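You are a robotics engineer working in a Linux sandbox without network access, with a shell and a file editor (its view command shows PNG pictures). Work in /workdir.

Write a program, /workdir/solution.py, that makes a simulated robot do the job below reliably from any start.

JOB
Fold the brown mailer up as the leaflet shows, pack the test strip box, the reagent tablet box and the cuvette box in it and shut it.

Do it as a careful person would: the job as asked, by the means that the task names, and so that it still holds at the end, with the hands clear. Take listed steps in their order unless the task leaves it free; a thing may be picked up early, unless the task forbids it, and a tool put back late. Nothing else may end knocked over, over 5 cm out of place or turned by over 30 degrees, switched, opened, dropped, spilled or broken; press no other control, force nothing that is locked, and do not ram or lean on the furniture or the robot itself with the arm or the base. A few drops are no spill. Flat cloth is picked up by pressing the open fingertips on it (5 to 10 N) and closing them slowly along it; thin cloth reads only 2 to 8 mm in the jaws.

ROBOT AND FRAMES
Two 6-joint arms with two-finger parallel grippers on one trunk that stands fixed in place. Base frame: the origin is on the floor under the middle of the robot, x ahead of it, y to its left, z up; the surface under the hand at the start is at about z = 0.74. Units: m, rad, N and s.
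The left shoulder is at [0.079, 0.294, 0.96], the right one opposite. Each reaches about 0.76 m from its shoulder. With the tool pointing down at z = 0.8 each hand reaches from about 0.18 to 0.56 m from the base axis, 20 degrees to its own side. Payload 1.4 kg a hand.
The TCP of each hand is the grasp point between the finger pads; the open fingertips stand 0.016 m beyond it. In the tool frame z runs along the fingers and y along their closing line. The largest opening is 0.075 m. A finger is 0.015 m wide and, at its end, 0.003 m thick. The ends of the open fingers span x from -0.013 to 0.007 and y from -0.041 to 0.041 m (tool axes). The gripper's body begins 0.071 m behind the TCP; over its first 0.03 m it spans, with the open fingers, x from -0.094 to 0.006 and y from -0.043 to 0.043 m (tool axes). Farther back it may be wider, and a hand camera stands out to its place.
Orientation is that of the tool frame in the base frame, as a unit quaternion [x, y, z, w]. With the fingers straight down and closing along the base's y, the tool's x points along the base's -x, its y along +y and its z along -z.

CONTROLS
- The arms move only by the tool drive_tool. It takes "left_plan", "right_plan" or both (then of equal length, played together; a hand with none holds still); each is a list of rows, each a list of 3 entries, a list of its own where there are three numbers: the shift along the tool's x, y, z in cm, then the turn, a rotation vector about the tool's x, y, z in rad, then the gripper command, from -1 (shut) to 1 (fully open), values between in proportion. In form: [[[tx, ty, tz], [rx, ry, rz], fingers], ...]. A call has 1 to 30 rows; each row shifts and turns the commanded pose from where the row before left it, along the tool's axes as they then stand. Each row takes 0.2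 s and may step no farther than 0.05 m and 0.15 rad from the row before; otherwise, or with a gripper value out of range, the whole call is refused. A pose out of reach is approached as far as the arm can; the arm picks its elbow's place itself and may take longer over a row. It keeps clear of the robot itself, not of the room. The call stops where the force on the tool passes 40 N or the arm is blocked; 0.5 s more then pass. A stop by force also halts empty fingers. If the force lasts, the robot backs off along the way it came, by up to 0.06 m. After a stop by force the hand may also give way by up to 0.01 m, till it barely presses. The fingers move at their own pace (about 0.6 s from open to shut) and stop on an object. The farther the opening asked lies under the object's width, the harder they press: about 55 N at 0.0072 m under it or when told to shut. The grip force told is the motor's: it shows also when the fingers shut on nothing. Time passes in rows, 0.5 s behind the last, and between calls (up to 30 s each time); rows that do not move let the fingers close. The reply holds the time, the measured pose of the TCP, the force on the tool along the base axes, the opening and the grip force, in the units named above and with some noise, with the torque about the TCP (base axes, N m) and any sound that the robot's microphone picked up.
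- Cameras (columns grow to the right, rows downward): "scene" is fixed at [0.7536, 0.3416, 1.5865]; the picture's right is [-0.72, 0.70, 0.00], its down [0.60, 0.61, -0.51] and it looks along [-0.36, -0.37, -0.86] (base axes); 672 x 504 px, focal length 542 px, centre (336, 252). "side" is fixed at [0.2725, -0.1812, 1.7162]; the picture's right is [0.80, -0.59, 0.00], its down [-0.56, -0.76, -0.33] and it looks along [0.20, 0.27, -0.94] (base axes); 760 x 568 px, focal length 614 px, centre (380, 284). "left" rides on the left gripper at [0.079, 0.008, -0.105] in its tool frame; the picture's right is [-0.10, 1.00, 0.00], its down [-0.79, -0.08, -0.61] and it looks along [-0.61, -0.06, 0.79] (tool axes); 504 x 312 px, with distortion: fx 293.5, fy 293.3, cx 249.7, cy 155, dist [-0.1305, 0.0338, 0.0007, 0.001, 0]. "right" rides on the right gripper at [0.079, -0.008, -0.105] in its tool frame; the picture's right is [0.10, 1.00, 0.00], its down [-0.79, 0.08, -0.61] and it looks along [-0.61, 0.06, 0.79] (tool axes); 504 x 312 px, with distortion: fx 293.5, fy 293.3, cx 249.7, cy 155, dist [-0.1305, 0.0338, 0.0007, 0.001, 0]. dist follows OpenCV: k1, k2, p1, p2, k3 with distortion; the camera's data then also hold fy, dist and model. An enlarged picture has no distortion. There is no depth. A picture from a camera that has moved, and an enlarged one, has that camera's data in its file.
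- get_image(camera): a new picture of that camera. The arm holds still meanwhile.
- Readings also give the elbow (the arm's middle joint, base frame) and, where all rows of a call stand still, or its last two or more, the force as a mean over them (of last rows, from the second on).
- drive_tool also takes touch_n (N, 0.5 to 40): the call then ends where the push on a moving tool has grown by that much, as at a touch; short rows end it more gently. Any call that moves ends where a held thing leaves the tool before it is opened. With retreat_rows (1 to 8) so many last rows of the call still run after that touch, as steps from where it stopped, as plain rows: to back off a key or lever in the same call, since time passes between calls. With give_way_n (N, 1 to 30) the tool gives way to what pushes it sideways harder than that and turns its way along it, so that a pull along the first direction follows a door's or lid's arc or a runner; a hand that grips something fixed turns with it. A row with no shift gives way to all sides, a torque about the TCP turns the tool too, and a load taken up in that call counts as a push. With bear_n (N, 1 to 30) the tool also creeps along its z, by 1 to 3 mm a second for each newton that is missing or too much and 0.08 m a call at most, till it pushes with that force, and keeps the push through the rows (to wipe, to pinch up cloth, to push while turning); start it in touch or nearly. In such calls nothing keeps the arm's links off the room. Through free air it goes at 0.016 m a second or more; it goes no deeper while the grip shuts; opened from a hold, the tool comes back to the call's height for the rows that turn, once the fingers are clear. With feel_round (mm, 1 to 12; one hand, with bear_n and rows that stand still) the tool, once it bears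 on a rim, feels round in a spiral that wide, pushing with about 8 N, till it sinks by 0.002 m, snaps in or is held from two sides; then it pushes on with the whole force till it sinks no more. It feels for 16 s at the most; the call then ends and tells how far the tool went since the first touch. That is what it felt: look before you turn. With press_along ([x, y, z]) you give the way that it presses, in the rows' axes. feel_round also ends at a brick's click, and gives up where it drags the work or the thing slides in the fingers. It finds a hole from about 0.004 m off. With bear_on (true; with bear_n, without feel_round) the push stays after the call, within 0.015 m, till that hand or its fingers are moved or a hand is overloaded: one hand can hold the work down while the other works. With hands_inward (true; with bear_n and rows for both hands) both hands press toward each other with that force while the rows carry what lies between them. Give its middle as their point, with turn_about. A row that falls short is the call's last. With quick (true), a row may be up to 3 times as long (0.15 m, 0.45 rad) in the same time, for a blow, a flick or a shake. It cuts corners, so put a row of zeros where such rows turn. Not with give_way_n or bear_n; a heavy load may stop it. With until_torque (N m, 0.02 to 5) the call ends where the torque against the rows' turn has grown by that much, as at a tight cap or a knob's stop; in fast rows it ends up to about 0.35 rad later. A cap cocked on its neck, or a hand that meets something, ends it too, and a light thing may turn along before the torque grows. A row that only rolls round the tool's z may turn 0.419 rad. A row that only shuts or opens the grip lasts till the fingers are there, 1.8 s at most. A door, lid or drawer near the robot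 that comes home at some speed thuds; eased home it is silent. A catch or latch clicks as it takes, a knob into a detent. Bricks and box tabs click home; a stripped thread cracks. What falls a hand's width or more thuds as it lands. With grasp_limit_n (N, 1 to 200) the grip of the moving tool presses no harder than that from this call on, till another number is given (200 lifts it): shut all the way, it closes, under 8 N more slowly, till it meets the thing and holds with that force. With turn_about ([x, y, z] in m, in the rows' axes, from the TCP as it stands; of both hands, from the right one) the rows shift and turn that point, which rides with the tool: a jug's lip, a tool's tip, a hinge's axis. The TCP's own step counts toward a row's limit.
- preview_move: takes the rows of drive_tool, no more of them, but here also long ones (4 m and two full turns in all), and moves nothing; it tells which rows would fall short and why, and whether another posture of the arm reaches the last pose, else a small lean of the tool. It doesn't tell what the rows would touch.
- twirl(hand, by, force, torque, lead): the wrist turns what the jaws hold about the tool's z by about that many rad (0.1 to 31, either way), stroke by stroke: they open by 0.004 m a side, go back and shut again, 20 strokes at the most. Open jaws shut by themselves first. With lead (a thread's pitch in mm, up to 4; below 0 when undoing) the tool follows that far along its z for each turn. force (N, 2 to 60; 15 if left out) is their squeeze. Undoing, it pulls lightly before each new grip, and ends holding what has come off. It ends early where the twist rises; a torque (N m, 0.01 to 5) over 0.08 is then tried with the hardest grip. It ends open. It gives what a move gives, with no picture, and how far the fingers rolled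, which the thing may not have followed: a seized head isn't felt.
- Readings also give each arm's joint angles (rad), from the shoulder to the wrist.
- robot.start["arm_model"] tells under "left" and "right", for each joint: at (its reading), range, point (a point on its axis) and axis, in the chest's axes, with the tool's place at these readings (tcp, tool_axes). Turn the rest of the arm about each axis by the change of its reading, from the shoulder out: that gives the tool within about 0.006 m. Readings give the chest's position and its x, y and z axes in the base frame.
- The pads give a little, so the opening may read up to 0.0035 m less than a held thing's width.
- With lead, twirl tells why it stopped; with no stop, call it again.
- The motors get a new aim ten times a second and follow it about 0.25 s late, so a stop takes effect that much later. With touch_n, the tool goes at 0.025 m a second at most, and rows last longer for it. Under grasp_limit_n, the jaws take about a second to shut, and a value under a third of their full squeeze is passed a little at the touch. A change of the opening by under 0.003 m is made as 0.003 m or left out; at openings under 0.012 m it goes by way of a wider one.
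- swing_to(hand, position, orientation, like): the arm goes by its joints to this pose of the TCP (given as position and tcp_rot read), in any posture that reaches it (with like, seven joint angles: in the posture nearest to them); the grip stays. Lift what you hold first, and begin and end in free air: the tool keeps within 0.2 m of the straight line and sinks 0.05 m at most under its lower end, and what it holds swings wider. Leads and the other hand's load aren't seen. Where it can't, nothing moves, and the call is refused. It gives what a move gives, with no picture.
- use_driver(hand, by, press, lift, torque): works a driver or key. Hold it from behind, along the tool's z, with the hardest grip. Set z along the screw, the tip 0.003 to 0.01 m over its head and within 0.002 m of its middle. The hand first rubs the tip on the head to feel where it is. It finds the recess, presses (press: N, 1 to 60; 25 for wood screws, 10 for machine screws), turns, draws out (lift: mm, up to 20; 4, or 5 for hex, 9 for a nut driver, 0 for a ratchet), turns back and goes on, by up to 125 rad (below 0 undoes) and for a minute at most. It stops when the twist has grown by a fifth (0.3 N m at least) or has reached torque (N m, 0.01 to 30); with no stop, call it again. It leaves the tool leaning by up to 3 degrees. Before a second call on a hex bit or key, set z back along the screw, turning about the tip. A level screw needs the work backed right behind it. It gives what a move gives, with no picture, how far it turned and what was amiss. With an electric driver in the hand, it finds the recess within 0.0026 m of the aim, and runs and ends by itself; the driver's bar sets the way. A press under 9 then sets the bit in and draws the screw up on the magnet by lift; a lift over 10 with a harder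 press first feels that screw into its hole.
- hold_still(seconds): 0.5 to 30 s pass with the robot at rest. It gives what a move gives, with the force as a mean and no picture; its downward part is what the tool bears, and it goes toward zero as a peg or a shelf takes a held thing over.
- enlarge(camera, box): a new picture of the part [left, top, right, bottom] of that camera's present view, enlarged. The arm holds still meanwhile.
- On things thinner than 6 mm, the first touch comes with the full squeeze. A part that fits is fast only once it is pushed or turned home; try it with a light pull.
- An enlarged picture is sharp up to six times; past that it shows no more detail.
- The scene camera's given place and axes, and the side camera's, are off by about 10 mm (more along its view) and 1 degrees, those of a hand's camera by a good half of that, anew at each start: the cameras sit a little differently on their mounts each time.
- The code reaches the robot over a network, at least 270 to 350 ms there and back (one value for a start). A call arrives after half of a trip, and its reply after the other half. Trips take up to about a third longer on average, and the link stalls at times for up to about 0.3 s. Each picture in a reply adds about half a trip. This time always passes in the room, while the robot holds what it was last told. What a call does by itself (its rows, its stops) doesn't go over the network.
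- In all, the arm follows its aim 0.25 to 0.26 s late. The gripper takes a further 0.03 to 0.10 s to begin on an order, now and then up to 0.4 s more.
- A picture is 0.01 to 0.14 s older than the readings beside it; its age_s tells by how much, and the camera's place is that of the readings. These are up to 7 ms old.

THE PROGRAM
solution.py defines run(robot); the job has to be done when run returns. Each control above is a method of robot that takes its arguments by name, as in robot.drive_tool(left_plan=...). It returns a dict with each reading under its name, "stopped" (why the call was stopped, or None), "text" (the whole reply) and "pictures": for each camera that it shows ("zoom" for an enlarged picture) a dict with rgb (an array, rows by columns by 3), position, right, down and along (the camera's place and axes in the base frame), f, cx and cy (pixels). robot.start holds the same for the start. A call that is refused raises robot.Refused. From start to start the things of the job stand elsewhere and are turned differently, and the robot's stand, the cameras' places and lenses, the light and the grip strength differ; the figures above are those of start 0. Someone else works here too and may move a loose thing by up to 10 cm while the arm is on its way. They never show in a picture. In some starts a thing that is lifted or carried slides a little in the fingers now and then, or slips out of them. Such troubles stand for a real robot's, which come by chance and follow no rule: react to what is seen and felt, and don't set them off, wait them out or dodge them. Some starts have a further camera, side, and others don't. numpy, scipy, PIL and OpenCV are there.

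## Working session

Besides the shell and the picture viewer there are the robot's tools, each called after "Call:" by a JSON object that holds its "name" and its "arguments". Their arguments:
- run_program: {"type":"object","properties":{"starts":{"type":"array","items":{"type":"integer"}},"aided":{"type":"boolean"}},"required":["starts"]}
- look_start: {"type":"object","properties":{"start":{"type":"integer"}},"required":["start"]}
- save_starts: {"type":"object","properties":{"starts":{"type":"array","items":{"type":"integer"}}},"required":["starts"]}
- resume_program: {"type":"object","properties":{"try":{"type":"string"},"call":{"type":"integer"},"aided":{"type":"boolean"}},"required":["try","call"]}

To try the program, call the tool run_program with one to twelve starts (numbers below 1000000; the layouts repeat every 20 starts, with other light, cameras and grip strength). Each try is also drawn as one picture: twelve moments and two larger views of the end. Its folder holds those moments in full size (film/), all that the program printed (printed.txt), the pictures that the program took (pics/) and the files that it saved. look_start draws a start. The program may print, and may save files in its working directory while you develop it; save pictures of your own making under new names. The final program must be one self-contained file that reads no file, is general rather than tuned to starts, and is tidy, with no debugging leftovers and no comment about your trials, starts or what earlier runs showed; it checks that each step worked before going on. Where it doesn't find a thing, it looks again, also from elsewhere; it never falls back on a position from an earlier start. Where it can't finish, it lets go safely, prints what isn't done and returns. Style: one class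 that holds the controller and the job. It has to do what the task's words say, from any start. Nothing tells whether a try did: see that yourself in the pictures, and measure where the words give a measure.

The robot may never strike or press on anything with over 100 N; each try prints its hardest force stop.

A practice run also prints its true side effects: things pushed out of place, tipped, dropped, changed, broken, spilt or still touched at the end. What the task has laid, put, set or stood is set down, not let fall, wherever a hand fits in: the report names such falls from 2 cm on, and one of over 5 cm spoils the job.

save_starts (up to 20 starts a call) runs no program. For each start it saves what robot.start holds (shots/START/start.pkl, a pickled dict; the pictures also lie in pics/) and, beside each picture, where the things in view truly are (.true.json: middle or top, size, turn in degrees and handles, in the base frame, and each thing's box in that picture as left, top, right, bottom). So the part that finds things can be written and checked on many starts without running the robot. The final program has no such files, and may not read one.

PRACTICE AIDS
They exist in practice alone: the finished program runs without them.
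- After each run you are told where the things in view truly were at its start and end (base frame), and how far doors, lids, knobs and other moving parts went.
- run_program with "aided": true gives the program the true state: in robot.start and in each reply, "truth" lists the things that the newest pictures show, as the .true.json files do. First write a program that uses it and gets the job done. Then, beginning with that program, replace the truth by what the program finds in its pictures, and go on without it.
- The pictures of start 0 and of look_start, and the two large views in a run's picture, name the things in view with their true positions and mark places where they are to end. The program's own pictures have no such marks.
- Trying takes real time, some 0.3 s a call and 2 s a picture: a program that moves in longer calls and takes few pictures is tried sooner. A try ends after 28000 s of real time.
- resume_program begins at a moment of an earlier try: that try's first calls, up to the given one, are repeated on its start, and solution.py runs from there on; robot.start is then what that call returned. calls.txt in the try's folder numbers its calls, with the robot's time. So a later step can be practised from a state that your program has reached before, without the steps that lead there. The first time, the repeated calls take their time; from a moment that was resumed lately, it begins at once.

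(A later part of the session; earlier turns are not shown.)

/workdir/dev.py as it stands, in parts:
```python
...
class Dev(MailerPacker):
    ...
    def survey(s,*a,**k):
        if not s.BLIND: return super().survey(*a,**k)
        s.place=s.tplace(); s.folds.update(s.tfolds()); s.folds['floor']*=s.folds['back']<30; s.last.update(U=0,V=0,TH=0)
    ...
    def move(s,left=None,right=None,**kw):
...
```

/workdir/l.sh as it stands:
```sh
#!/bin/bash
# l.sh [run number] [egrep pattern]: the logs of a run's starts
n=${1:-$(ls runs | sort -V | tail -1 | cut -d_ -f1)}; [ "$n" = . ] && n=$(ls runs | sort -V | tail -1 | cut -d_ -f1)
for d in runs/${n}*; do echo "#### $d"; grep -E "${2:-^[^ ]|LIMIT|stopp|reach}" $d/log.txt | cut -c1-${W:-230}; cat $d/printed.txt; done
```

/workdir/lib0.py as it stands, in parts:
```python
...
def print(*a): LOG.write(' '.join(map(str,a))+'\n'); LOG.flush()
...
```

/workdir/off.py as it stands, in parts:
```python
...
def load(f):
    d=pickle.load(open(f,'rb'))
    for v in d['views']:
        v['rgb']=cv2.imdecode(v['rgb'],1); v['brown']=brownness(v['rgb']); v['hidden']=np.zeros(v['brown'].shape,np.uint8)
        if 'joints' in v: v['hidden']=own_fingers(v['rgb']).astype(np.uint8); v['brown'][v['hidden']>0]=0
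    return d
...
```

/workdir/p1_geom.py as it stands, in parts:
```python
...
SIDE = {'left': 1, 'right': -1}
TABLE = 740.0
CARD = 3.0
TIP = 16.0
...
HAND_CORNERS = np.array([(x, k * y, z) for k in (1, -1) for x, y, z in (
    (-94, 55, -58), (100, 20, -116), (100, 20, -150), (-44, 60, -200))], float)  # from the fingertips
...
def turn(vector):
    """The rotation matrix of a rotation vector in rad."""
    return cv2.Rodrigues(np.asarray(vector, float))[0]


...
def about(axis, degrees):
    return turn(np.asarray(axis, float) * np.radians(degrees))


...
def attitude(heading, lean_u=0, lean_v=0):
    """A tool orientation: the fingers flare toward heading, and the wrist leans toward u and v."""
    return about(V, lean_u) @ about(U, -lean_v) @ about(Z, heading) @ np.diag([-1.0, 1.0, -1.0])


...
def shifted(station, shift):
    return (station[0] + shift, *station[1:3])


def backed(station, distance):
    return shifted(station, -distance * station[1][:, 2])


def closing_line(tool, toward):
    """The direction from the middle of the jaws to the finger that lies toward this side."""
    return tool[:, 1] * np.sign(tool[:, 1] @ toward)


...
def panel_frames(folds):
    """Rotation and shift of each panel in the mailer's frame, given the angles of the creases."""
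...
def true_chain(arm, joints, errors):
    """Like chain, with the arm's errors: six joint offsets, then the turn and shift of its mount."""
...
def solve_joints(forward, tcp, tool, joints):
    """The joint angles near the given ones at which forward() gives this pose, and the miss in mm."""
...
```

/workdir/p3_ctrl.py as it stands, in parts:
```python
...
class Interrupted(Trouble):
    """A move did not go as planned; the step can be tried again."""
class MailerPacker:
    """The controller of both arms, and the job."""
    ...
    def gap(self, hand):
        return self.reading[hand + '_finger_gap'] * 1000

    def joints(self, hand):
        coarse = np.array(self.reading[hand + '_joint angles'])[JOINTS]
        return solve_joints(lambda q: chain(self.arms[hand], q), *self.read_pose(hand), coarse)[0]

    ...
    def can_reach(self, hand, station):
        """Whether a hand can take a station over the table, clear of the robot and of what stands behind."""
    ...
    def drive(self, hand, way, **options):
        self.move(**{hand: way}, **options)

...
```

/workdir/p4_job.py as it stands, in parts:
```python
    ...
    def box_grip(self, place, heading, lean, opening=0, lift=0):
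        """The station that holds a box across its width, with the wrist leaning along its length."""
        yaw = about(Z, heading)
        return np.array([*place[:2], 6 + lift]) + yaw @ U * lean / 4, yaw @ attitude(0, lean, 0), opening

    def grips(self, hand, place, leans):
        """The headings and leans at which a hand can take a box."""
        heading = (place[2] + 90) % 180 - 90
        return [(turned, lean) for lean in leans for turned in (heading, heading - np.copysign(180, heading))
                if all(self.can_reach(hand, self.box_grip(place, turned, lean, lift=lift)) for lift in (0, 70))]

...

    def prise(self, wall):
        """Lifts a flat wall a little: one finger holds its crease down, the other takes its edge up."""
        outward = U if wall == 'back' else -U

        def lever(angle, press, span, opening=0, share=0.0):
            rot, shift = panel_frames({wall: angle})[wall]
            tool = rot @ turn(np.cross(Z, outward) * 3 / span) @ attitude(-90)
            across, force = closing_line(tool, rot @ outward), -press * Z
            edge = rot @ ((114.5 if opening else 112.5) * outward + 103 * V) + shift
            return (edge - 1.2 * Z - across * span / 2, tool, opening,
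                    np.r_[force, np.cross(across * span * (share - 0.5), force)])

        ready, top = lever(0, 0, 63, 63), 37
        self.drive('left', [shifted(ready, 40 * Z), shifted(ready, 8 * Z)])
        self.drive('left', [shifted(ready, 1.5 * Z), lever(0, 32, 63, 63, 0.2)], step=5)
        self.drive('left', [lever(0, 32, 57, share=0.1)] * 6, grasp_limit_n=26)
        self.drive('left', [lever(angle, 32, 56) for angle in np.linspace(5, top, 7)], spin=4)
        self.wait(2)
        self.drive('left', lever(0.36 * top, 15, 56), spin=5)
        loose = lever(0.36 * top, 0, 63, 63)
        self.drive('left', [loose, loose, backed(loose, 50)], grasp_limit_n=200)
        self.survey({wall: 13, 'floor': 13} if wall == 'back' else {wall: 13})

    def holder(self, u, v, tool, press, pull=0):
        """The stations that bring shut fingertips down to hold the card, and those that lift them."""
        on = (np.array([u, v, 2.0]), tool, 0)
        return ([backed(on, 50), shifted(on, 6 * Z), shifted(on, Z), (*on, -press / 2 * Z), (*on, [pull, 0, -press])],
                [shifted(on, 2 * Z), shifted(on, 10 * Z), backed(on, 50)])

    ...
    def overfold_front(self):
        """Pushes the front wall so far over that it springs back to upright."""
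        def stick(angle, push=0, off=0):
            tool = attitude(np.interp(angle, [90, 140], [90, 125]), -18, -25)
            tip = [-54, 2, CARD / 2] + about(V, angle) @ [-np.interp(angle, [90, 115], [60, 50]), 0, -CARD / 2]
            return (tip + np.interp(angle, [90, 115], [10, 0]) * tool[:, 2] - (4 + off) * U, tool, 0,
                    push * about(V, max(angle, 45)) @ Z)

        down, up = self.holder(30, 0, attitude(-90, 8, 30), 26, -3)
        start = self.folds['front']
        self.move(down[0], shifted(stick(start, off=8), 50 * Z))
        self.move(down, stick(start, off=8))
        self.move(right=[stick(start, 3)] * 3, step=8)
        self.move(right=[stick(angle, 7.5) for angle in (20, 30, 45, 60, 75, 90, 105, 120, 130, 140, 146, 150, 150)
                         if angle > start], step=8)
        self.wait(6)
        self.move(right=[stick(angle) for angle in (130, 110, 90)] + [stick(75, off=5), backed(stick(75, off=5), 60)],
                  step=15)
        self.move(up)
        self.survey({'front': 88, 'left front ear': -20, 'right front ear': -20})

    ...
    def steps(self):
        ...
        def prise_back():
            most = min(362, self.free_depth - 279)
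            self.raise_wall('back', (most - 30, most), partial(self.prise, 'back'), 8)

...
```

```bash
cd /workdir; W=130 ./l.sh . '^(P|T|X|flat)|swing'; tail -25 runs/059_start16/log.txt | grep -v '^P\|^  #' | cut -c1-200
```

```text
#### runs/059_start15
flat 33
T left back {}
P air   A(50.0,11.0) B(112.9,7.9) v104 roll-2.8 g63.0 F[0 0 2] w0.0 fl0.0 ear0 dU0.0
P press A(51.8,-2.9) B(114.3,-5.9) v103 roll-2.7 g62.6 F[-5  1 26] w0.0 fl0.0 ear0 dU0.0
P sq    A(56.1,-3.2) B(112.7,-5.8) v102 roll-2.6 g56.6 F[ 1 -1 26] w0.3 fl0.0 ear0 dU0.0
P a5    A(53.6,-3.4) B(110.1,-2.1) v101 roll1.4 g56.5 F[ 3 -1 25] w4.5 fl0.0 ear0 dU0.0
P a10   A(53.2,-3.2) B(109.2,2.9) v102 roll6.3 g56.3 F[ 2 -1 24] w9.4 fl0.0 ear1 dU0.0
P a15   A(57.6,-2.2) B(91.5,3.8) v103 roll10.0 g34.4 F[ 0  0 18] w0.1 fl0.0 ear1 dU0.9
  swing err [ 0.1 -0.2  0. ] 
T left front {}
P air   A(53.3,12.2) B(116.3,9.4) v104 roll-2.5 g63.1 F[-1  0  1] w0.0 fl0.0 ear0 dU-0.0
P press A(58.4,-2.6) B(121.5,-3.7) v100 roll-1.0 g63.1 F[-1  1 24] w0.1 fl0.0 ear0 dU-0.0
P sq    A(60.7,-3.0) B(117.0,-4.5) v100 roll-1.6 g56.3 F[ 3 -2 19] w0.0 fl0.0 ear0 dU-0.0
P a5    A(58.9,-2.4) B(115.1,-0.2) v100 roll2.2 g56.2 F[-1  1 20] w3.9 fl0.0 ear-0 dU-0.0
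P a10   A(58.1,-2.0) B(113.9,4.7) v100 roll6.8 g56.2 F[-2  0 20] w8.6 fl0.0 ear-0 dU-0.0
P a15   A(57.3,-1.6) B(112.4,9.8) v99 roll11.7 g56.3 F[-4  1 22] w13.6 fl0.0 ear-0 dU-0.0
P a21   A(56.3,-1.8) B(109.9,15.4) v99 roll17.8 g56.3 F[-3  0 23] w19.7 fl0.0 ear-0 dU-0.0
P INT   A(72.8,0.6) B(110.1,1.7) v102 roll1.7 g37.3 F[-2  0  1] w2.5 fl0.0 ear-0 dU-2.0
  swing err [-0.3 -0.5 -1. ] 
T left back {'sh0': 0.4, 'sh1': 0.3}
P air   A(50.8,7.9) B(114.1,5.1) v103 roll-2.6 g63.4 F[-1  0  2] w-0.5 fl0.0 ear1 dU0.0
P press A(49.0,-3.0) B(111.9,-6.2) v103 roll-2.9 g63.0 F[-1 -2 25] w0.0 fl0.0 ear1 dU0.0
P sq    A(57.4,-3.3) B(111.6,-5.8) v102 roll-2.6 g54.2 F[-2  0 24] w-0.0 fl0.0 ear1 dU-1.2
P a5    A(56.3,-4.1) B(110.5,-2.5) v101 roll1.7 g54.2 F[ 2 -1 23] w3.5 fl0.0 ear-0 dU-1.2
P a10   A(55.9,-3.6) B(109.7,2.5) v101 roll6.4 g54.1 F[ 4  0 21] w8.0 fl0.0 ear-1 dU-1.2
P INT   A(61.0,-0.5) B(93.5,5.6) v103 roll10.6 g33.1 F[-2  3  3] w0.0 fl0.0 ear1 dU1.9
  swing err [ 0.4 -0.4 -0.2] 
T left front {'sh0': 0.4, 'sh1': 0.3}
P air   A(50.4,12.6) B(113.4,9.9) v100 roll-2.5 g63.1 F[ 0 -1  2] w3.3 fl0.0 ear0 dU-0.0
P press A(57.9,-2.2) B(120.8,-3.3) v101 roll-1.0 g62.9 F[-1 -1 21] w3.3 fl0.0 ear0 dU-0.0
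P sq    A(60.6,-2.3) B(116.0,-4.4) v100 roll-2.2 g55.4 F[ 0 -2 20] w3.3 fl0.0 ear-0 dU1.0
P a5    A(60.2,-1.9) B(115.5,0.6) v100 roll2.6 g55.4 F[ 0  0 21] w7.8 fl0.0 ear-1 dU1.0
P a10   A(59.7,-1.7) B(114.6,5.4) v100 roll7.3 g55.4 F[ 0  0 22] w12.5 fl0.0 ear-1 dU1.0
P a15   A(58.9,-1.5) B(113.1,10.1) v100 roll12.0 g55.4 F[-4  0 22] w17.2 fl0.0 ear-1 dU1.0
P a21   A(58.0,-1.3) B(110.8,15.6) v100 roll17.8 g55.4 F[-2  0 25] w23.1 fl0.0 ear-2 dU1.0
P INT   A(76.1,-0.4) B(94.1,-0.3) v100 roll0.1 g18.0 F[0 1 3] w1.9 fl2.0 ear-0 dU1.0
  swing err [-0.5 -0.4 -0.2] 
T left back {'sq': 18}
P air   A(52.7,11.7) B(115.6,8.8) v102 roll-2.6 g63.0 F[-4  2  1] w-0.3 fl0.0 ear0 dU0.0
P press A(51.1,-3.3) B(114.1,-6.2) v101 roll-2.6 g63.0 F[ 2 -1 25] w0.1 fl0.0 ear0 dU0.0
P sq    A(55.0,-3.0) B(113.2,-5.7) v101 roll-2.7 g58.2 F[ 1 -2 25] w0.1 fl0.0 ear0 dU0.0
P a5    A(54.3,-3.1) B(112.4,-1.5) v100 roll1.6 g58.1 F[ 2 -2 25] w4.6 fl0.0 ear0 dU0.0
P a10   A(52.3,-3.6) B(109.7,2.8) v100 roll6.4 g57.8 F[ 2 -1 25] w9.8 fl0.0 ear1 dU0.0
P a15   A(51.0,-3.9) B(107.6,7.2) v101 roll11.0 g57.7 F[ 2 -1 26] w14.8 fl1.0 ear1 dU0.0
P a21   A(55.5,-3.0) B(85.6,5.2) v102 roll15.4 g31.2 F[-2 -2 24] w2.2 fl0.0 ear1 dU1.0
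  swing err [ 0.1 -0.6 -1. ] 
T left front {'sq': 18}
P air   A(52.8,13.0) B(115.3,10.3) v102 roll-2.5 g62.6 F[0 0 1] w4.8 fl0.0 ear0 dU-0.0
P press A(58.1,-2.7) B(120.7,-3.9) v101 roll-1.1 g62.6 F[-1  0 23] w4.8 fl0.0 ear-0 dU-0.0
P sq    A(61.2,-3.5) B(117.4,-4.9) v102 roll-1.4 g56.2 F[ 2 -1 22] w4.7 fl0.0 ear-0 dU1.0
P a5    A(59.4,-3.0) B(115.3,-0.2) v102 roll2.8 g56.0 F[-1 -1 22] w8.8 fl0.0 ear-1 dU1.0
P a10   A(58.7,-2.6) B(114.3,4.6) v102 roll7.4 g56.0 F[-3 -1 21] w13.5 fl0.0 ear-1 dU1.0
P a15   A(58.1,-2.2) B(112.9,9.3) v102 roll11.9 g56.0 F[-3  0 20] w18.1 fl0.0 ear-1 dU1.0
P a21   A(57.0,-1.7) B(110.2,15.6) v101 roll18.0 g56.0 F[-4  0 19] w24.3 fl0.0 ear-2 dU1.0
  swing err [-0.3 -0.2  0.2] 
T left back {'sq': 18, 'sh0': 0.4, 'sh1': 0.3}
P air   A(53.8,10.3) B(117.8,7.5) v106 roll-2.6 g64.0 F[-1  0  1] w2.4 fl0.0 ear1 dU0.0
P press A(50.8,-3.1) B(114.6,-6.0) v102 roll-2.6 g63.8 F[-1  1 26] w2.4 fl0.0 ear1 dU0.0
P sq    A(56.3,-3.6) B(112.7,-6.3) v103 roll-2.8 g56.5 F[ 2 -2 25] w3.6 fl0.0 ear1 dU2.0
P a5    A(56.8,-3.1) B(113.1,-0.9) v102 roll2.2 g56.3 F[ 2 -1 24] w8.4 fl0.0 ear1 dU1.0
P a10   A(55.8,-3.0) B(111.6,3.8) v103 roll6.9 g56.2 F[ 1  0 24] w13.0 fl0.0 ear1 dU1.0
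P a15   A(56.4,-2.9) B(109.5,8.1) v102 roll11.7 g54.2 F[ 3  1 20] w17.8 fl0.0 ear1 dU1.0
P a21   A(54.7,-3.1) B(106.2,13.1) v103 roll17.4 g54.0 F[ 3  1 20] w23.7 fl0.0 ear1 dU1.0
  swing err [ 1.4 -0.4 -0.3] 
T left front {'sq': 18, 'sh0': 0.4, 'sh1': 0.3}
P air   A(54.4,13.1) B(116.5,10.2) v102 roll-2.7 g62.2 F[-2  0  1] w6.6 fl3.0 ear0 dU-0.0
P press A(59.6,-2.7) B(121.4,-3.8) v99 roll-1.0 g61.8 F[-5 -2 26] w4.1 fl3.0 ear-0 dU1.0
P sq    A(61.0,-2.8) B(116.8,-4.6) v100 roll-1.8 g55.8 F[ 0 -2 22] w4.1 fl3.0 ear0 dU1.0
P a5    A(60.4,-2.2) B(116.0,0.6) v99 roll2.8 g55.7 F[-1  0 19] w5.3 fl0.0 ear-0 dU1.0
P a10   A(59.5,-1.7) B(114.7,5.7) v99 roll7.6 g55.7 F[-2 -1 22] w10.2 fl0.0 ear-1 dU1.0
P a15   A(58.4,-1.1) B(112.8,10.8) v99 roll12.4 g55.7 F[ 0 -2 21] w15.2 fl0.0 ear-1 dU2.0
P a21   A(57.5,-1.0) B(110.2,16.0) v99 roll17.8 g55.4 F[-3 -1 24] w20.7 fl0.0 ear-2 dU2.0
  swing err [-0.4 -0.5 -0.3] 
#### runs/059_start16
flat 31
T left back {}
P air   A(50.5,10.5) B(113.1,7.5) v102 roll-2.8 g62.7 F[-4  3  2] w0.0 fl0.0 ear-0 dU0.0
P press A(50.8,-2.3) B(113.4,-5.5) v101 roll-2.9 g62.7 F[-1  0 27] w0.0 fl0.0 ear0 dU0.0
P sq    A(56.2,-2.4) B(110.4,-5.2) v102 roll-2.9 g54.3 F[-2  1 25] w-0.1 fl0.0 ear1 dU-2.0
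P a5    A(55.3,-3.0) B(109.3,-1.4) v101 roll1.6 g54.0 F[ 2  0 25] w3.5 fl0.0 ear-0 dU-2.0
P a10   A(53.8,-3.2) B(107.5,2.5) v101 roll6.0 g54.0 F[ 2 -1 23] w8.1 fl0.0 ear-1 dU-2.0
P a15   A(53.0,-2.9) B(106.0,7.4) v101 roll11.0 g54.0 F[ 3  0 23] w13.0 fl0.0 ear-1 dU-2.0
P a21   A(51.5,-3.2) B(103.3,11.9) v101 roll16.3 g54.0 F[ 3  0 21] w18.5 fl0.0 ear-2 dU-2.0
P INT   A(65.7,0.9) B(76.8,0.9) v104 roll0.1 g11.1 F[-5  3  2] w1.6 fl2.0 ear0 dU6.0
  swing err [ 1.3  0.4 -0.3] 
T left front {}
P air   A(52.0,9.9) B(114.6,7.1) v101 roll-2.6 g62.7 F[0 0 2] w-0.0 fl2.0 ear0 dU-0.0
P press A(57.2,-2.0) B(119.9,-3.4) v104 roll-1.4 g62.7 F[ 1 -1 25] w0.0 fl0.0 ear0 dU-0.0
P sq    A(63.6,-2.2) B(117.9,-3.4) v103 roll-1.2 g54.3 F[ 1 -1 25] w0.1 fl0.0 ear-0 dU1.0
P a5    A(61.3,-2.2) B(115.2,0.3) v102 roll2.7 g54.0 F[-2  0 20] w3.2 fl0.0 ear-0 dU1.0
P a10   A(60.7,-1.8) B(114.3,5.3) v102 roll7.5 g54.0 F[-2 -1 22] w8.0 fl0.0 ear-1 dU1.0
P a15   A(60.2,-1.3) B(113.0,10.3) v102 roll12.5 g54.0 F[-4  1 20] w12.9 fl0.0 ear-1 dU1.0
P a21   A(59.6,-1.3) B(110.9,15.5) v102 roll18.1 g54.0 F[-5  1 22] w18.6 fl0.0 ear-2 dU1.0
  swing err [-2.5  0.9 -1.1] 
T left back {'sh0': 0.4, 'sh1': 0.3}
P air   A(52.1,13.5) B(114.1,10.3) v102 roll-2.9 g62.1 F[-9  3  5] w15.7 fl19.0 ear0 dU165.5
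P press A(50.2,-3.7) B(111.6,-7.1) v101 roll-3.2 g61.5 F[-3  1 27] w26.3 fl11.0 ear0 dU168.5
P sq    A(67.9,-4.4) B(110.8,-5.5) v100 roll-1.5 g42.9 F[ 3 -1 27] w23.8 fl14.0 ear0 dU167.5
  swing err [-0.2 -0.6 -0.9] 
T left front {'sh0': 0.4, 'sh1': 0.3}
P air   A(50.8,11.5) B(114.0,8.5) v102 roll-2.7 g63.3 F[0 0 2] w5.5 fl5.0 ear1 dU1.0
P press A(57.4,-2.3) B(120.7,-3.9) v103 roll-1.4 g63.3 F[-3  0 28] w5.5 fl0.0 ear1 dU1.0
P sq    A(63.5,-2.5) B(118.1,-4.1) v103 roll-1.7 g54.6 F[-3 -1 26] w5.8 fl0.0 ear-0 dU1.0
P a5    A(63.2,-1.6) B(117.7,1.2) v103 roll2.9 g54.6 F[-1 -1 24] w10.3 fl0.0 ear-1 dU1.0
P a10   A(62.3,-1.3) B(116.4,6.2) v103 roll7.9 g54.6 F[-3 -2 26] w15.4 fl0.0 ear-1 dU1.0
P a15   A(61.1,-0.5) B(114.4,11.2) v103 roll12.4 g54.6 F[-2 -1 27] w20.1 fl0.0 ear-2 dU1.0
P a21   A(59.8,-0.2) B(111.7,16.8) v102 roll18.1 g54.6 F[-3  0 24] w25.9 fl0.0 ear-2 dU1.0
  swing err [-0.2 -1.  -0.3] 
T left back {'sq': 18}
P air   A(51.9,11.7) B(115.2,9.0) v104 roll-2.4 g63.3 F[-2  1  2] w7.8 fl8.0 ear0 dU0.0
P press A(49.4,-3.6) B(112.3,-6.8) v101 roll-2.9 g63.0 F[ 2 -1 27] w4.0 fl2.0 ear0 dU-1.0
P sq    A(55.2,-3.7) B(111.5,-6.6) v103 roll-2.9 g56.4 F[-1  0 26] w6.4 fl4.0 ear-0 dU-1.0
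P a5    A(54.2,-3.5) B(110.6,-1.9) v102 roll1.7 g56.4 F[ 2  0 26] w7.8 fl1.0 ear-0 dU-1.0
P a10   A(52.7,-3.7) B(108.8,2.7) v102 roll6.5 g56.4 F[ 2  0 25] w12.1 fl0.0 ear-0 dU-1.0
P a15   A(51.5,-3.9) B(106.9,6.7) v102 roll10.9 g56.4 F[ 1  0 24] w16.6 fl0.0 ear-0 dU-1.0
P a21   A(49.6,-4.3) B(103.4,11.8) v103 roll16.7 g56.1 F[ 2  0 25] w22.6 fl0.0 ear-0 dU-1.0
  swing err [-0.4  0.5 -0.6] 
T left front {'sq': 18}
P air   A(51.6,11.0) B(115.8,7.9) v103 roll-2.8 g64.2 F[0 0 1] w5.9 fl5.0 ear-0 dU-0.0
P press A(58.9,-2.8) B(123.1,-4.0) v103 roll-1.1 g64.2 F[-1  0 25] w5.9 fl0.0 ear-0 dU-0.0
P sq    A(62.6,-3.0) B(121.3,-4.3) v103 roll-1.3 g58.8 F[-2  1 26] w6.1 fl0.0 ear-0 dU2.0
P a5    A(61.1,-2.2) B(119.5,0.6) v103 roll2.8 g58.5 F[-1 -2 23] w10.3 fl0.0 ear-0 dU2.0
P a10   A(59.6,-1.6) B(117.3,6.2) v103 roll7.8 g58.2 F[ 0  0 24] w15.6 fl0.0 ear-0 dU2.0
P a15   A(60.8,-1.2) B(115.5,11.3) v102 roll12.9 g56.1 F[-1 -2 23] w20.3 fl0.0 ear-1 dU2.0
P a21   A(60.1,-1.3) B(113.3,16.5) v102 roll18.5 g56.1 F[-2 -1 23] w25.9 fl0.0 ear-2 dU2.0
  swing err [-0.3 -0.3 -0.1] 
T left back {'sq': 18, 'sh0': 0.4, 'sh1': 0.3}
P air   A(52.2,10.4) B(116.1,7.7) v103 roll-2.4 g63.9 F[0 1 1] w6.5 fl6.0 ear-0 dU0.0
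P press A(48.3,-3.9) B(112.0,-7.6) v103 roll-3.3 g63.9 F[ 2 -2 26] w3.7 fl3.0 ear0 dU0.0
P sq    A(53.7,-3.7) B(111.6,-7.0) v102 roll-3.3 g57.9 F[ 0  0 26] w6.9 fl2.0 ear0 dU1.0
P a5    A(54.2,-3.4) B(111.8,-1.9) v102 roll1.5 g57.6 F[ 3  0 24] w9.9 fl0.0 ear0 dU1.0
P a10   A(52.2,-4.1) B(109.2,2.3) v102 roll6.3 g57.3 F[ 2 -1 26] w15.0 fl1.0 ear0 dU1.0
P a15   A(52.8,-4.0) B(107.8,6.9) v102 roll11.2 g56.1 F[ 2  0 24] w19.5 fl0.0 ear-1 dU1.0
P a21   A(51.0,-4.5) B(102.9,11.3) v104 roll16.9 g54.3 F[ 2  0 25] w21.0 fl0.0 ear-1 dU0.0
  swing err [0.2 0.3 0.4] 
T left front {'sq': 18, 'sh0': 0.4, 'sh1': 0.3}
P air   A(52.0,10.2) B(114.1,7.4) v103 roll-2.5 g62.1 F[-1  0  2] w8.8 fl3.0 ear-0 dU-0.0
P press A(58.1,-2.7) B(120.2,-4.3) v103 roll-1.4 g62.1 F[ 0 -1 25] w8.8 fl0.0 ear-0 dU-0.0
P sq    A(64.0,-2.7) B(119.5,-4.2) v103 roll-1.6 g55.5 F[ 1  0 26] w8.8 fl0.0 ear-1 dU1.0
P a5    A(62.5,-2.2) B(118.0,0.3) v103 roll2.6 g55.5 F[-1  0 23] w12.8 fl0.0 ear-1 dU1.0
P a10   A(60.6,-1.6) B(115.7,5.6) v103 roll7.4 g55.5 F[-3 -2 24] w17.6 fl0.0 ear-1 dU1.0
P a15   A(60.0,-1.2) B(114.2,10.7) v102 roll12.4 g55.5 F[-3 -1 22] w22.7 fl0.0 ear-2 dU1.0
P a21   A(59.2,-1.4) B(112.0,16.0) v102 roll18.2 g55.5 F[-3 -1 24] w28.4 fl0.0 ear-2 dU1.0
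  swing err [ 0.2 -0.3  0.3] 
  swing err [ 0.2 -0.3  0.3] 
time: 163.5
left_position: [0.4229, 0.1949, 0.8775]
left_tcp_rot: [0.7, 0.714, -0.003, 0.003]
left_wrist_force: [-5.1, 1.4, -0.6]
left_wrist_torque: [-0.03, -0.03, 0.02]
left_finger_gap: 0.0636
left_grasp_force: 0.1
left_joint angles: [0.386, 0.517, 0.0, 1.581, 1.04, 1.564, -1.164]
left_elbow: [0.1988, 0.243, 1.1891]
right_position: [0.3171, -0.157, 0.9318]
right_tcp_rot: [-0.016, 0.975, 0.185, 0.122]
right_wrist_force: [0.0, -0.6, 0.3]
right_wrist_torque: [0.0, 0.01, 0.02]
right_finger_gap: 0.0
right_grasp_force: 38.9
right_joint angles: [0.302, -0.063, 0.0, 2.121, 0.733, 1.288, 0.321]
right_elbow: [0.0629, -0.2992, 1.223]
chest position: [-0.0, 0.0001, 0.9601]
chest axes: [[1.0, 0.0, 0.0], [0.0, 1.0, 0.0], [0.0, 0.0, 1.0]]
```

```bash
cd /workdir; ls runs/059_start15/film | head -40; grep -n "lid=" runs/059_start15/log.txt | cut -c1-200; cat show.sh; cat montage.py | head -30
```

```text
00_0s.png
01_8s.png
02_31s.png
03_47s.png
04_59s.png
05_70s.png
06_87s.png
07_99s.png
08_114s.png
09_129s.png
10_153s.png
11_170s.png
29:  #37 ab:1401 |l [ 82 101  -3] e[-2.6 -1.6 -5.7] F[ 3 -1 25] g56.5 > back=4 lid=-5
31:  #38 ab:1401 |l [ 81 102   0] e[-2.9 -1.4 -5.8] F[ 2 -1 24] g56.3 > back=9 lid=-11
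33:  #39 ab:1401 |l [ 75 103   1] e[-9.  -0.4 -7.4] F[ 0  0 18] g34.4 > back=0 lid=0
63:  #55 ab:1401 |l [ 83 101  -3] e[-1.1 -2.3 -6.3] F[ 2 -1 23] g54.2 > back=4 lid=-4
65:  #56 ab:1401 |l [ 83 101  -1] e[-1.3 -2.4 -6.1] F[ 4  0 21] g54.1 > back=8 lid=-10
67:  #57 ab:1401 |l [ 77 103   3] e[-6.2 -0.2 -5.7] F[-2  3  3] g33.1 stopped in row 1 (left hand): the held thing left the tool; the commanded pose is now the measured one > back=0 lid=0 U=2
#!/bin/bash
# show.sh [cols] [width] [run]: montage of the pictures the last run took
d=${3:-$(ls -d runs/* | sort -V | tail -1)}
python3 montage.py v/s.png ${1:-3} ${2:-560} $(ls $d/pics/*.png | grep -v '/000_')
echo $d
import sys
from PIL import Image, ImageDraw
def montage(files,out,cols=3,w=None,labels=None):
    ims=[Image.open(f).convert('RGB') if isinstance(f,str) else f for f in files]
    w=w or ims[0].width
    ims=[i.resize((w,int(i.height*w/i.width)),Image.LANCZOS) for i in ims]
    h=max(i.height for i in ims)
    rows=(len(ims)+cols-1)//cols
    M=Image.new('RGB',(cols*w,rows*h))
    for k,i in enumerate(ims):
        d=ImageDraw.Draw(i); lab=labels[k] if labels else (files[k][-40:] if isinstance(files[k],str) else str(k))
        d.rectangle([0,0,6*len(lab)+4,12],fill=(0,0,0)); d.text((2,0),lab,fill=(255,255,0))
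        M.paste(i,((k%cols)*w,(k//cols)*h))
    M.save(out)
if __name__=='__main__':
    montage(sys.argv[4:],sys.argv[1],int(sys.argv[2]),int(sys.argv[3]))
```

View /workdir/runs/059_start15/film.png

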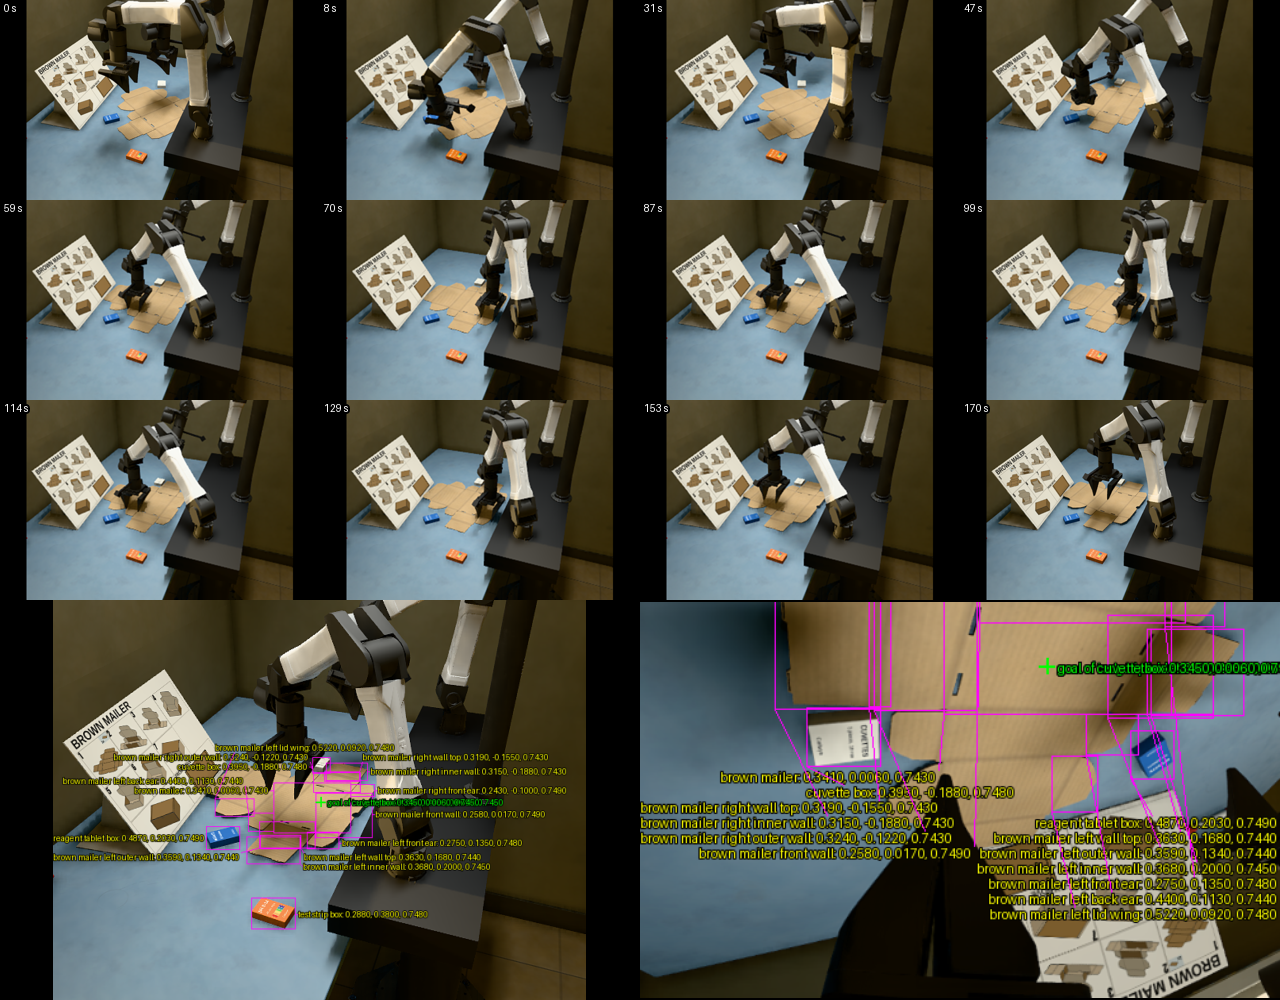

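```bash
cd /workdir; grep -A22 "^T left front {}" runs/059_start16/log.txt | grep -v "^P" | cut -c1-200 | tail -7; grep -A8 "^T left back {'sh0" runs/059_start16/log.txt | grep -v "^P" | cut -c1-200
```

```text
  #48 ab:1401 |l [-85 102   7] e[-2.7 -1.3 -4.1] F[-5  1 22] g54.0 > front=19 lfe=-2
  #49 ab:1402 |l [-88 102  -1] e[-3.2 -1.3 -2.8] F[ 0 -2 11] g54.0 > front=1 lfe=-0
  #50 ab:1405 |l [-88 103  49] e[ 0.   1.8 -0.3] F[-1 -1 -2] g62.1 > front=-0 back=4 lo=-4 lfe=-4 floor=10
  swing err [-2.5  0.9 -1.1] 
T left back {'sh0': 0.4, 'sh1': 0.3}
  #52 ab:1396 |l [ 83 102  12] e[ 0.  -1.2  3.6] F[-9  3  5] g62.1 > front=8 back=16 lo=2 lfe=2 lid=9 floor=19 U=165 V=-6 TH=-3
  #53 ab:1397 |l [ 81 101  -5] e[-2.1 -2.3 -5.7] F[-3  1 27] g61.5 > front=11 back=26 lfe=0 lid=12 floor=11 U=168
T left back {'sh0': 0.4, 'sh1': 0.3}
  #52 ab:1396 |l [ 83 102  12] e[ 0.  -1.2  3.6] F[-9  3  5] g62.1 > front=8 back=16 lo=2 lfe=2 lid=9 floor=19 U=165 V=-6 TH=-3
  #53 ab:1397 |l [ 81 101  -5] e[-2.1 -2.3 -5.7] F[-3  1 27] g61.5 > front=11 back=26 lfe=0 lid=12 floor=11 U=168
  #54 ab:1398 |l [ 89 100  -5] e[ 5.3 -2.8 -5.3] F[ 3 -1 27] g42.9 > front=12 back=24 lo=-1 lid=10 floor=14
  #55 ab:1405 |l [ 89 102  44] e[-0.2  1.7 -0.9] F[-8  3  0] g51.3 > front=6 back=13 lo=-8 lid=3 floor=23 TH=-1
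  swing err [-0.2 -0.6 -0.9] 
```

```bash
cd /workdir; cut -c1-190 runs/037_start16/log.txt | head -40; ls old; grep -n "def front2" -A32 old/dev*.py | cut -c1-220 | head -60
```

```text
shoved [391.5  -5.6   1.1] M[0. 0.] 0deg back=46.4 lbe=1.1 lw=8.2
== checkpoint front1s call 67 t 133.7 real 8
hold #69 | l [21.7  5.4 -1.4] e[-8.3  5.4 -3.4] F[ 1.  1. 25.] g0.0 | r [-126.8    2.8    2.2] e[-4.8 -3.4 -2.6] F[1. 0. 1.] g0.0 
      M[0. 0.] 0deg back=46.4 front=12.9 lbe=1.1 lfe=-0.8 lw=8.2
touch #70 | r [-114.     5.1    4.7] e[-0.  -1.1 -0.1] F[-4. -2.  2.] g0.0 
      M[0. 0.] 0deg back=46.4 front=12.7 lbe=1.1 lfe=-0.8 lw=8.2
17.9 #71 | r [-111.3    4.8    9.3] e[ 1.5 -1.4 -0.5] F[-7. -2.  0.] g0.0 
      M[0. 0.] 0deg back=46.4 front=16.7 lbe=1.1 lfe=-0.8 lw=8.2
30 #72 | r [-106.8    4.7   20.7] e[ 1.1 -1.5 -0.9] F[-7. -1. -2.] g0.0 
      M[0. 0.] 0deg back=46.4 front=27.8 lbe=1.1 lfe=-0.8 lw=8.2
45 #73 | r [-98.6   5.1  33.5] e[ 0.1 -1.1 -0.7] F[-5. -0. -4.] g0.0 
      M[0. 0.] 0deg back=46.4 front=42.1 lbe=1.1 lfe=-0.8 lw=8.2
60 #74 | r [-87.1   4.8  43.3] e[-0.6 -1.4 -0.8] F[-7. -2.  2.] g0.0 
      M[0. 0.] 0deg back=46.4 front=56.2 lbe=1.1 lfe=-0.8 lw=8.2
90 #75 | r [-51.9   3.5  51.7] e[ 4.8 -2.7 -1.2] F[-6. -2. -0.] g0.0 
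      M[0. 0.] 0deg back=46.4 front=94.7 lbe=1.1 lfe=-0.8 lw=8.2
120 #76 | r [-31.9  -2.5  42.6] e[ 2.4 -4.5 -3. ] F[-2.  0.  4.] g0.0 
      M[0. 0.] 0deg back=46.4 front=122.8 lbe=1.1 lfe=-0.8 lw=8.2
140 #77 | r [-22.4  -3.9  31.1] e[-1.8 -5.9 -3.7] F[-7. -3.  9.] g0.0 
      M[0. 0.] 0deg back=46.4 front=139.6 lbe=1.1 lfe=-8.1 lw=8.2 rfe=-8.1
146 #78 | r [-20.   -4.1  27.2] e[-2.6 -6.1 -3.6] F[-9. -4. 15.] g0.0 
      M[0. 0.] 0deg back=46.4 front=144.4 lbe=1.1 lfe=-19.4 lw=8.2 rfe=-19.4
150 #79 | r [-18.4  -3.9  24.3] e[-2.9 -5.9 -3.5] F[-8. -3. 15.] g0.0 
      M[0. 0.] 0deg back=46.4 front=148.7 lbe=1.1 lfe=-32.7 lw=8.2 rfe=-32.7
154 #80 | r [-16.8  -4.1  21. ] e[-3.1 -6.1 -3.8] F[-7. -3. 14.] g0.0 
      M[0. 0.] 0deg back=46.4 front=152.9 lbe=1.1 lfe=-48.6 lw=8.2 rfe=-48.6
      M[0. 0.] 0deg back=46.4 front=155.3 lbe=1.1 lfe=-59.7 lw=8.2 rfe=-59.7
off #83 | r [-95.6 -20.9  97.7] e[-1.6 -1.8 -4.5] F[ 1.  3. -1.] g0.0 
      M[0. 0.] 0deg back=46.4 front=92.1 lbe=1.1 lfe=-32.2 lw=8.2 rfe=-32.2
unhold #84 | l [35.4 24.4 43.9] e[-0.6 -0.6 -0.9] F[ 5. -3. -2.] g0.0 
== checkpoint front2 call 84 t 164.9 real 52
dev.py
exp.py
p1_geom.py
p2_vision.py
p3_ctrl.py
p4_job.py
```

```bash
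cd /workdir
python3 - <<'EOF'
s=open('p4_job.py').read()
a=s.index("    def prise(self, wall):"); b=s.index("    def holder(self")
s=s[:a]+'''    def prise(self, wall):
        """Lifts a flat wall a little: one finger holds its crease down, the other takes its edge up."""
        outward = U if wall == 'back' else -U

        def lever(angle, span=56, press=32, share=0.0, opening=0):
            rot, shift = panel_frames({wall: angle})[wall]
            tool = rot @ turn(np.cross(Z, outward) * 3 / span) @ attitude(-90)
            across, force = closing_line(tool, rot @ outward), -press * Z
            edge = rot @ ((115.5 if opening else 112.5) * outward + 104 * V) + shift
            return (edge - 1.2 * Z - across * span / 2, tool, opening,
                    np.r_[force, np.cross(across * span * (share - 0.5), force)])

        down, up = self.holder(-15, -70, attitude(0, 0, -30), 12)
        ready = lever(0, 64, 0, opening=64)
        self.move([shifted(ready, 40 * Z), shifted(ready, 12 * Z)], down[0])
        self.move(right=down)
        self.drive('left', [shifted(ready, 4 * Z), shifted(ready, 1.5 * Z), lever(0, 64, share=0.35, opening=64)], step=5)
        self.drive('left', [lever(0, 57, share=0.25)] * 6, grasp_limit_n=20)
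        for angle in (5, 10, 15, 20, 26, 32, 38, 38, 38, 26, 15):
            if self.gap('left') < 48:
                raise Interrupted(f'the {wall} wall slipped from the finger')
            self.drive('left', lever(angle), spin=4)
        loose = lever(15, 62, 0, opening=self.gap('left') + 7)
        self.drive('left', [(*lever(15)[:2], loose[2], -20 * Z)] * 2 + [loose, backed(loose, 50)], grasp_limit_n=200)
        self.move(right=up)
        self.survey({wall: 14, 'floor': 13} if wall == 'back' else {wall: 14})

'''+s[b:]
s=s.replace("tip = [-54, 2, CARD / 2] + about(V, angle)","tip = [-54, -26, CARD / 2] + about(V, angle)")
s=s.replace("self.holder(30, 0, attitude(-90, 8, 30), 26, -3)","self.holder(30, -26, attitude(-90, 8, 30), 26, -3)")
s=s.replace("most = min(362, self.free_depth - 279)","most = min(362, self.free_depth - 292)")
open('p4_job.py','w').write(s)
EOF
cat off.py | head -30; python3 - <<'EOF'
import json,glob
for n in range(20):
    T={}
    for f in glob.glob(f'/workdir/shots/{n}/**/*.true.json',recursive=True):
        d=json.load(open(f))
        for t in (d if isinstance(d,list) else d.get('things',[])): T[t['name']]=t
    print(n,[(k[:3],round(t['centre'][0]*1000),round(t['centre'][1]*1000),round((t['yaw']+180)%180-90)) for k,t in sorted(T.items()) if k.endswith('box') or k=='brown mailer'])
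EOF
```

```text
import pickle,json,glob,time,sys
for f in ('p1_geom','p2_vision','p3_ctrl'): exec(open('/workdir/'+f+'.py').read())
np.set_printoptions(precision=1,suppress=True,linewidth=220)
def load(f):
    d=pickle.load(open(f,'rb'))
    for v in d['views']:
        v['rgb']=cv2.imdecode(v['rgb'],1); v['brown']=brownness(v['rgb']); v['hidden']=np.zeros(v['brown'].shape,np.uint8)
        if 'joints' in v: v['hidden']=own_fingers(v['rgb']).astype(np.uint8); v['brown'][v['hidden']>0]=0
    return d
def grey(a): return np.repeat(((np.clip(a,-1,1)+1)*127).astype(np.uint8)[...,None],3,2)
def sheet(ims,cols,w=504,h=312,f='v/s.png'):
    ims=[cv2.resize(i,(w,h),interpolation=cv2.INTER_AREA) for i in ims]; ims+=[ims[0]*0]*(-len(ims)%cols)
    cv2.imwrite('/workdir/'+f,np.concatenate([np.concatenate(ims[k:k+cols],1) for k in range(0,len(ims),cols)])[...,::-1])
def short(n): return ''.join(w[0] for w in n.split()) if ' ' in n else n
def overlay(v,place,folds):
    im=v['rgb'].copy(); n,p,px,nm=silhouette(v,placed_frames(place,folds))
    for q in px: im[int(round(q[1])),int(round(q[0]))]=(255,0,0)
    return im
0 [('bro', 381, 35, -19), ('cuv', 450, -307, 54), ('rea', 620, 202, -1), ('tes', 588, 280, 80)]
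1 [('bro', 279, 124, 8), ('cuv', 346, -202, 8), ('rea', 411, 412, 28), ('tes', 519, 338, -50)]
2 [('bro', 390, 5, 17), ('cuv', 362, -331, 27), ('rea', 669, 327, -63), ('tes', 538, 283, 1)]
3 [('bro', 392, 32, -9), ('cuv', 469, -207, 65), ('rea', 361, 322, -17), ('tes', 428, 415, -7)]
4 [('bro', 357, 98, -10), ('cuv', 530, -212, 66), ('rea', 539, 430, -59), ('tes', 533, 332, -78)]
5 [('bro', 328, -34, 0), ('cuv', 563, -280, 7), ('rea', 554, 220, 27), ('tes', 346, 345, 37)]
6 [('bro', 312, 96, 15), ('cuv', 303, -199, 19), ('rea', 250, 408, -23), ('tes', 389, 403, -5)]
7 [('bro', 445, 55, -21), ('cuv', 578, -210, -54), ('rea', 633, 242, 24), ('tes', 586, 351, -20)]
8 [('bro', 304, 31, -5), ('cuv', 213, -333, 59), ('rea', 548, 320, 79), ('tes', 247, 391, 5)]
9 [('bro', 273, 20, -7), ('cuv', 478, -273, -50), ('rea', 435, 203, 34), ('tes', 279, 321, 59)]
10 [('bro', 353, 18, 35), ('cuv', 565, -220, -44), ('rea', 535, 368, 73), ('tes', 402, 495, 52)]
11 [('bro', 418, -92, 1), ('cuv', 583, -319, -85), ('rea', 318, 213, -62), ('tes', 448, 309, 81)]
12 [('bro', 344, -37, 9), ('cuv', 601, -268, 24), ('rea', 458, 351, 69), ('tes', 371, 296, 19)]
13 [('bro', 336, 113, 0), ('cuv', 541, -74, -4), ('rea', 529, 331, -32), ('tes', 413, 350, -40)]
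14 [('bro', 413, -45, 2), ('cuv', 584, -242, -62), ('rea', 573, 173, 68), ('tes', 427, 297, 41)]
15 [('bro', 272, 86, -34), ('cuv', 376, -170, -72), ('rea', 487, 203, 44), ('tes', 288, 380, -4)]
16 [('bro', 356, 9, 5), ('cuv', 278, -244, 26), ('rea', 301, 296, -20), ('tes', 516, 378, 83)]
17 [('bro', 303, -5, 20), ('cuv', 498, -223, -73), ('rea', 558, 377, -2), ('tes', 501, 252, 25)]
18 [('bro', 349, 52, -13), ('cuv', 485, -301, 61), ('rea', 366, 361, 88), ('tes', 512, 268, -58)]
19 [('bro', 284, -7, -11), ('cuv', 356, -413, -29), ('rea', 216, 263, 85), ('tes', 465, 225, 19)]
```

```bash
cd /workdir; cat > reach.py <<'EOF'
import pickle
for f in ('p1_geom','p2_vision'): exec(open(f+'.py').read())
exec(open('p3_ctrl.py').read()+open('p4_job.py').read())
np.set_printoptions(precision=1,suppress=True,linewidth=220)
class R: start=pickle.load(open('shots/16/start.pkl','rb'))
s=MailerPacker(R); s.free_depth=770; s.place=np.array([350,0,0.])
EOF
cat > t.py <<'EOF'
exec(open('reach.py').read())
print('    y=',*[f'{y:5d}' for y in range(80,600,70)])
for x in range(150,780,45):
    row=[]
    for y in range(80,600,70):
        n=sum(bool(s.grips('left',np.array([x,y,yaw]),(0,-17,-33,15))) for yaw in range(-80,90,30))
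        hd=np.degrees(np.arctan2(y-294,x-79))
        pull=[l for l in (0,-20,-35,-50,25) if all(s.can_reach('left',(np.array([x,y,z]),about(Z,hd)@attitude(-90,l,0))) for z in (15,60))]
        row.append(f'{n}/{pull[0] if pull else "--":<3}')
    print(f'x={x:4d}',*row)
EOF
time python3 t.py
```

```text
    y=    80   150   220   290   360   430   500   570
x= 150 0/--  0/--  0/--  0/--  0/--  0/--  0/--  0/-- 
x= 195 0/--  0/--  0/--  0/--  0/25  0/--  0/--  0/-- 
x= 240 6/--  6/--  6/25  6/0   6/0   6/25  6/25  6/-- 
x= 285 6/0   6/0   6/0   6/0   6/0   6/0   6/0   6/0  
x= 330 6/0   6/0   6/0   6/0   6/0   6/0   6/0   6/0  
x= 375 6/0   6/0   6/0   6/0   6/0   6/0   6/0   6/0  
x= 420 6/0   6/0   6/0   6/0   6/0   6/0   6/0   6/0  
x= 465 6/0   6/0   6/0   6/0   6/0   6/0   6/0   6/0  
x= 510 6/0   6/0   6/0   6/0   6/0   6/0   6/0   6/-20
x= 555 5/-20 6/0   6/0   6/0   6/0   6/0   6/-20 4/-20
x= 600 3/-20 5/-20 5/-20 5/-20 5/-20 5/-20 4/-20 2/-20
x= 645 1/-35 3/-20 4/-20 4/-20 3/-20 3/-20 2/-35 0/-35
x= 690 0/-35 0/-35 0/-35 1/-35 1/-35 0/-35 0/-35 0/-50
x= 735 0/-50 0/-50 0/-50 0/-35 0/-50 0/-50 0/-50 0/-- 
real	0m47.489s
user	0m46.713s
sys	0m0.188s
```

```bash
cd /workdir; grep -n -i "cross\|165\|body" geo.py | cut -c1-220; cat > t.py <<'EOF'
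exec(open('reach.py').read())
def why(hand,station):
    arm,(tip,tool)=s.arms[hand],station[:2]
    q,miss=solve_joints(lambda q:true_chain(arm,q,s.errors[hand]),tip+TABLE*Z-TIP*tool[:,2],tool,s.joints(hand))
    x,y,z=(tip+HAND_CORNERS@tool.T).T; m=np.minimum(q-arm['range'][:,0],arm['range'][:,1]-q)
    return f'miss{miss:.0f} lim{m.argmin()}:{np.degrees(m.min()):.0f} x{x[z<200].min():.0f} z{z[z<200][x[z<200].argmin()]:.0f}'
print(np.degrees(s.arms['left']['range']).T)
for hand,p in (('right',(213,-333,59)),('left',(216,263,85)),('left',(200,300,85)),('left',(200,200,0))):
    print(p,s.grips(hand,np.array(p,float),(0,15,28)))
    for hd in (p[2],p[2]-np.copysign(180,p[2])):
        print('  ',hd,[why(hand,s.box_grip(p,hd,l)) for l in (-20,0,20)])
    print('   pull',[why(hand,(np.array([p[0],p[1],15]),attitude(h*SIDE[hand],l,0))) for h in (0,-90) for l in (0,15,25)])
EOF
python3 t.py
```

```text
27:        J=np.r_[np.cross(axs,P-pts).T,.2*axs.T]; d=np.linalg.solve(J.T@J+1e-5*np.eye(6),J.T@e); q+=d*min(1,.4/np.abs(d).max())
41:BODY=np.concatenate([box((-94,6),(-43,43),(-71,-88)),box((-94,-70),(-14,14),(-88,-108)),cyl(-44,29,(-88,-150)),box((-15,80),(-8,8),(-112,-126)),box((68,100),(-20,20),(-100,-133))])
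46:    L=np.r_[FING+[0,w/2,0],FING*[1,-1,1]-[0,w/2,0],BODY]
49:    d=(b-a)/np.linalg.norm(b-a); e=np.cross(d,[.3,.5,.8]); e/=np.linalg.norm(e); f=np.cross(d,e); t=np.arange(0,6.28,.26)[:,None]; ring=np.cos(t)*e+np.sin(t)*f
94:        if len(b) and b[:,0].min()+xc*1000<165: o+=f' benchx={b[:,0].min()+xc*1000:.0f}'
[[-148.  -88.    2.  -88.    2. -118.]
 [ 173.  118.  175.   88.  178.  118.]]
(213, -333, 59) [(np.float64(59.0), 28)]
   59 ['miss0 lim2:12 x118 z113', 'miss0 lim2:18 x144 z122', 'miss0 lim2:31 x170 z149']
   -121.0 ['miss0 lim5:-1 x133 z93', 'miss0 lim2:12 x117 z64', 'miss0 lim2:15 x102 z179']
   pull ['miss0 lim2:24 x113 z131', 'miss0 lim2:38 x146 z153', 'miss0 lim3:43 x171 z162', 'miss0 lim2:14 x158 z73', 'miss0 lim2:28 x175 z85', 'miss0 lim5:30 x188 z91']
(216, 263, 85) []
   85 ['miss0 lim5:10 x167 z93', 'miss0 lim2:14 x169 z64', 'miss0 lim2:21 x166 z179']
   -95.0 ['miss0 lim2:14 x156 z93', 'miss0 lim2:17 x153 z64', 'miss0 lim2:28 x146 z179']
   pull ['miss0 lim2:25 x116 z131', 'miss0 lim2:39 x149 z153', 'miss0 lim3:43 x174 z162', 'miss0 lim2:19 x161 z73', 'miss0 lim2:32 x178 z85', 'miss0 lim2:41 x191 z91']
(200, 300, 85) []
   85 ['miss0 lim2:11 x151 z93', 'miss0 lim2:12 x153 z64', 'miss0 lim2:23 x150 z179']
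   -95.0 ['miss0 lim5:12 x140 z93', 'miss0 lim2:11 x137 z64', 'miss0 lim2:19 x130 z179']
   pull ['miss0 lim2:20 x100 z131', 'miss0 lim2:35 x133 z153', 'miss0 lim2:44 x158 z162', 'miss0 lim2:12 x145 z73', 'miss0 lim2:26 x162 z85', 'miss0 lim2:35 x175 z91']
(200, 200, 0) [(np.float64(0.0), 28)]
   0 ['miss0 lim2:8 x50 z113', 'miss0 lim2:26 x100 z122', 'miss0 lim2:45 x151 z149']
   -180.0 ['miss0 lim5:-91 x137 z93', 'miss0 lim5:-108 x106 z64', 'miss0 lim2:-1 x85 z179']
   pull ['miss0 lim2:26 x100 z131', 'miss0 lim2:39 x133 z153', 'miss0 lim3:44 x158 z162', 'miss0 lim2:24 x145 z73', 'miss0 lim2:36 x162 z85', 'miss0 lim2:44 x175 z91']
```

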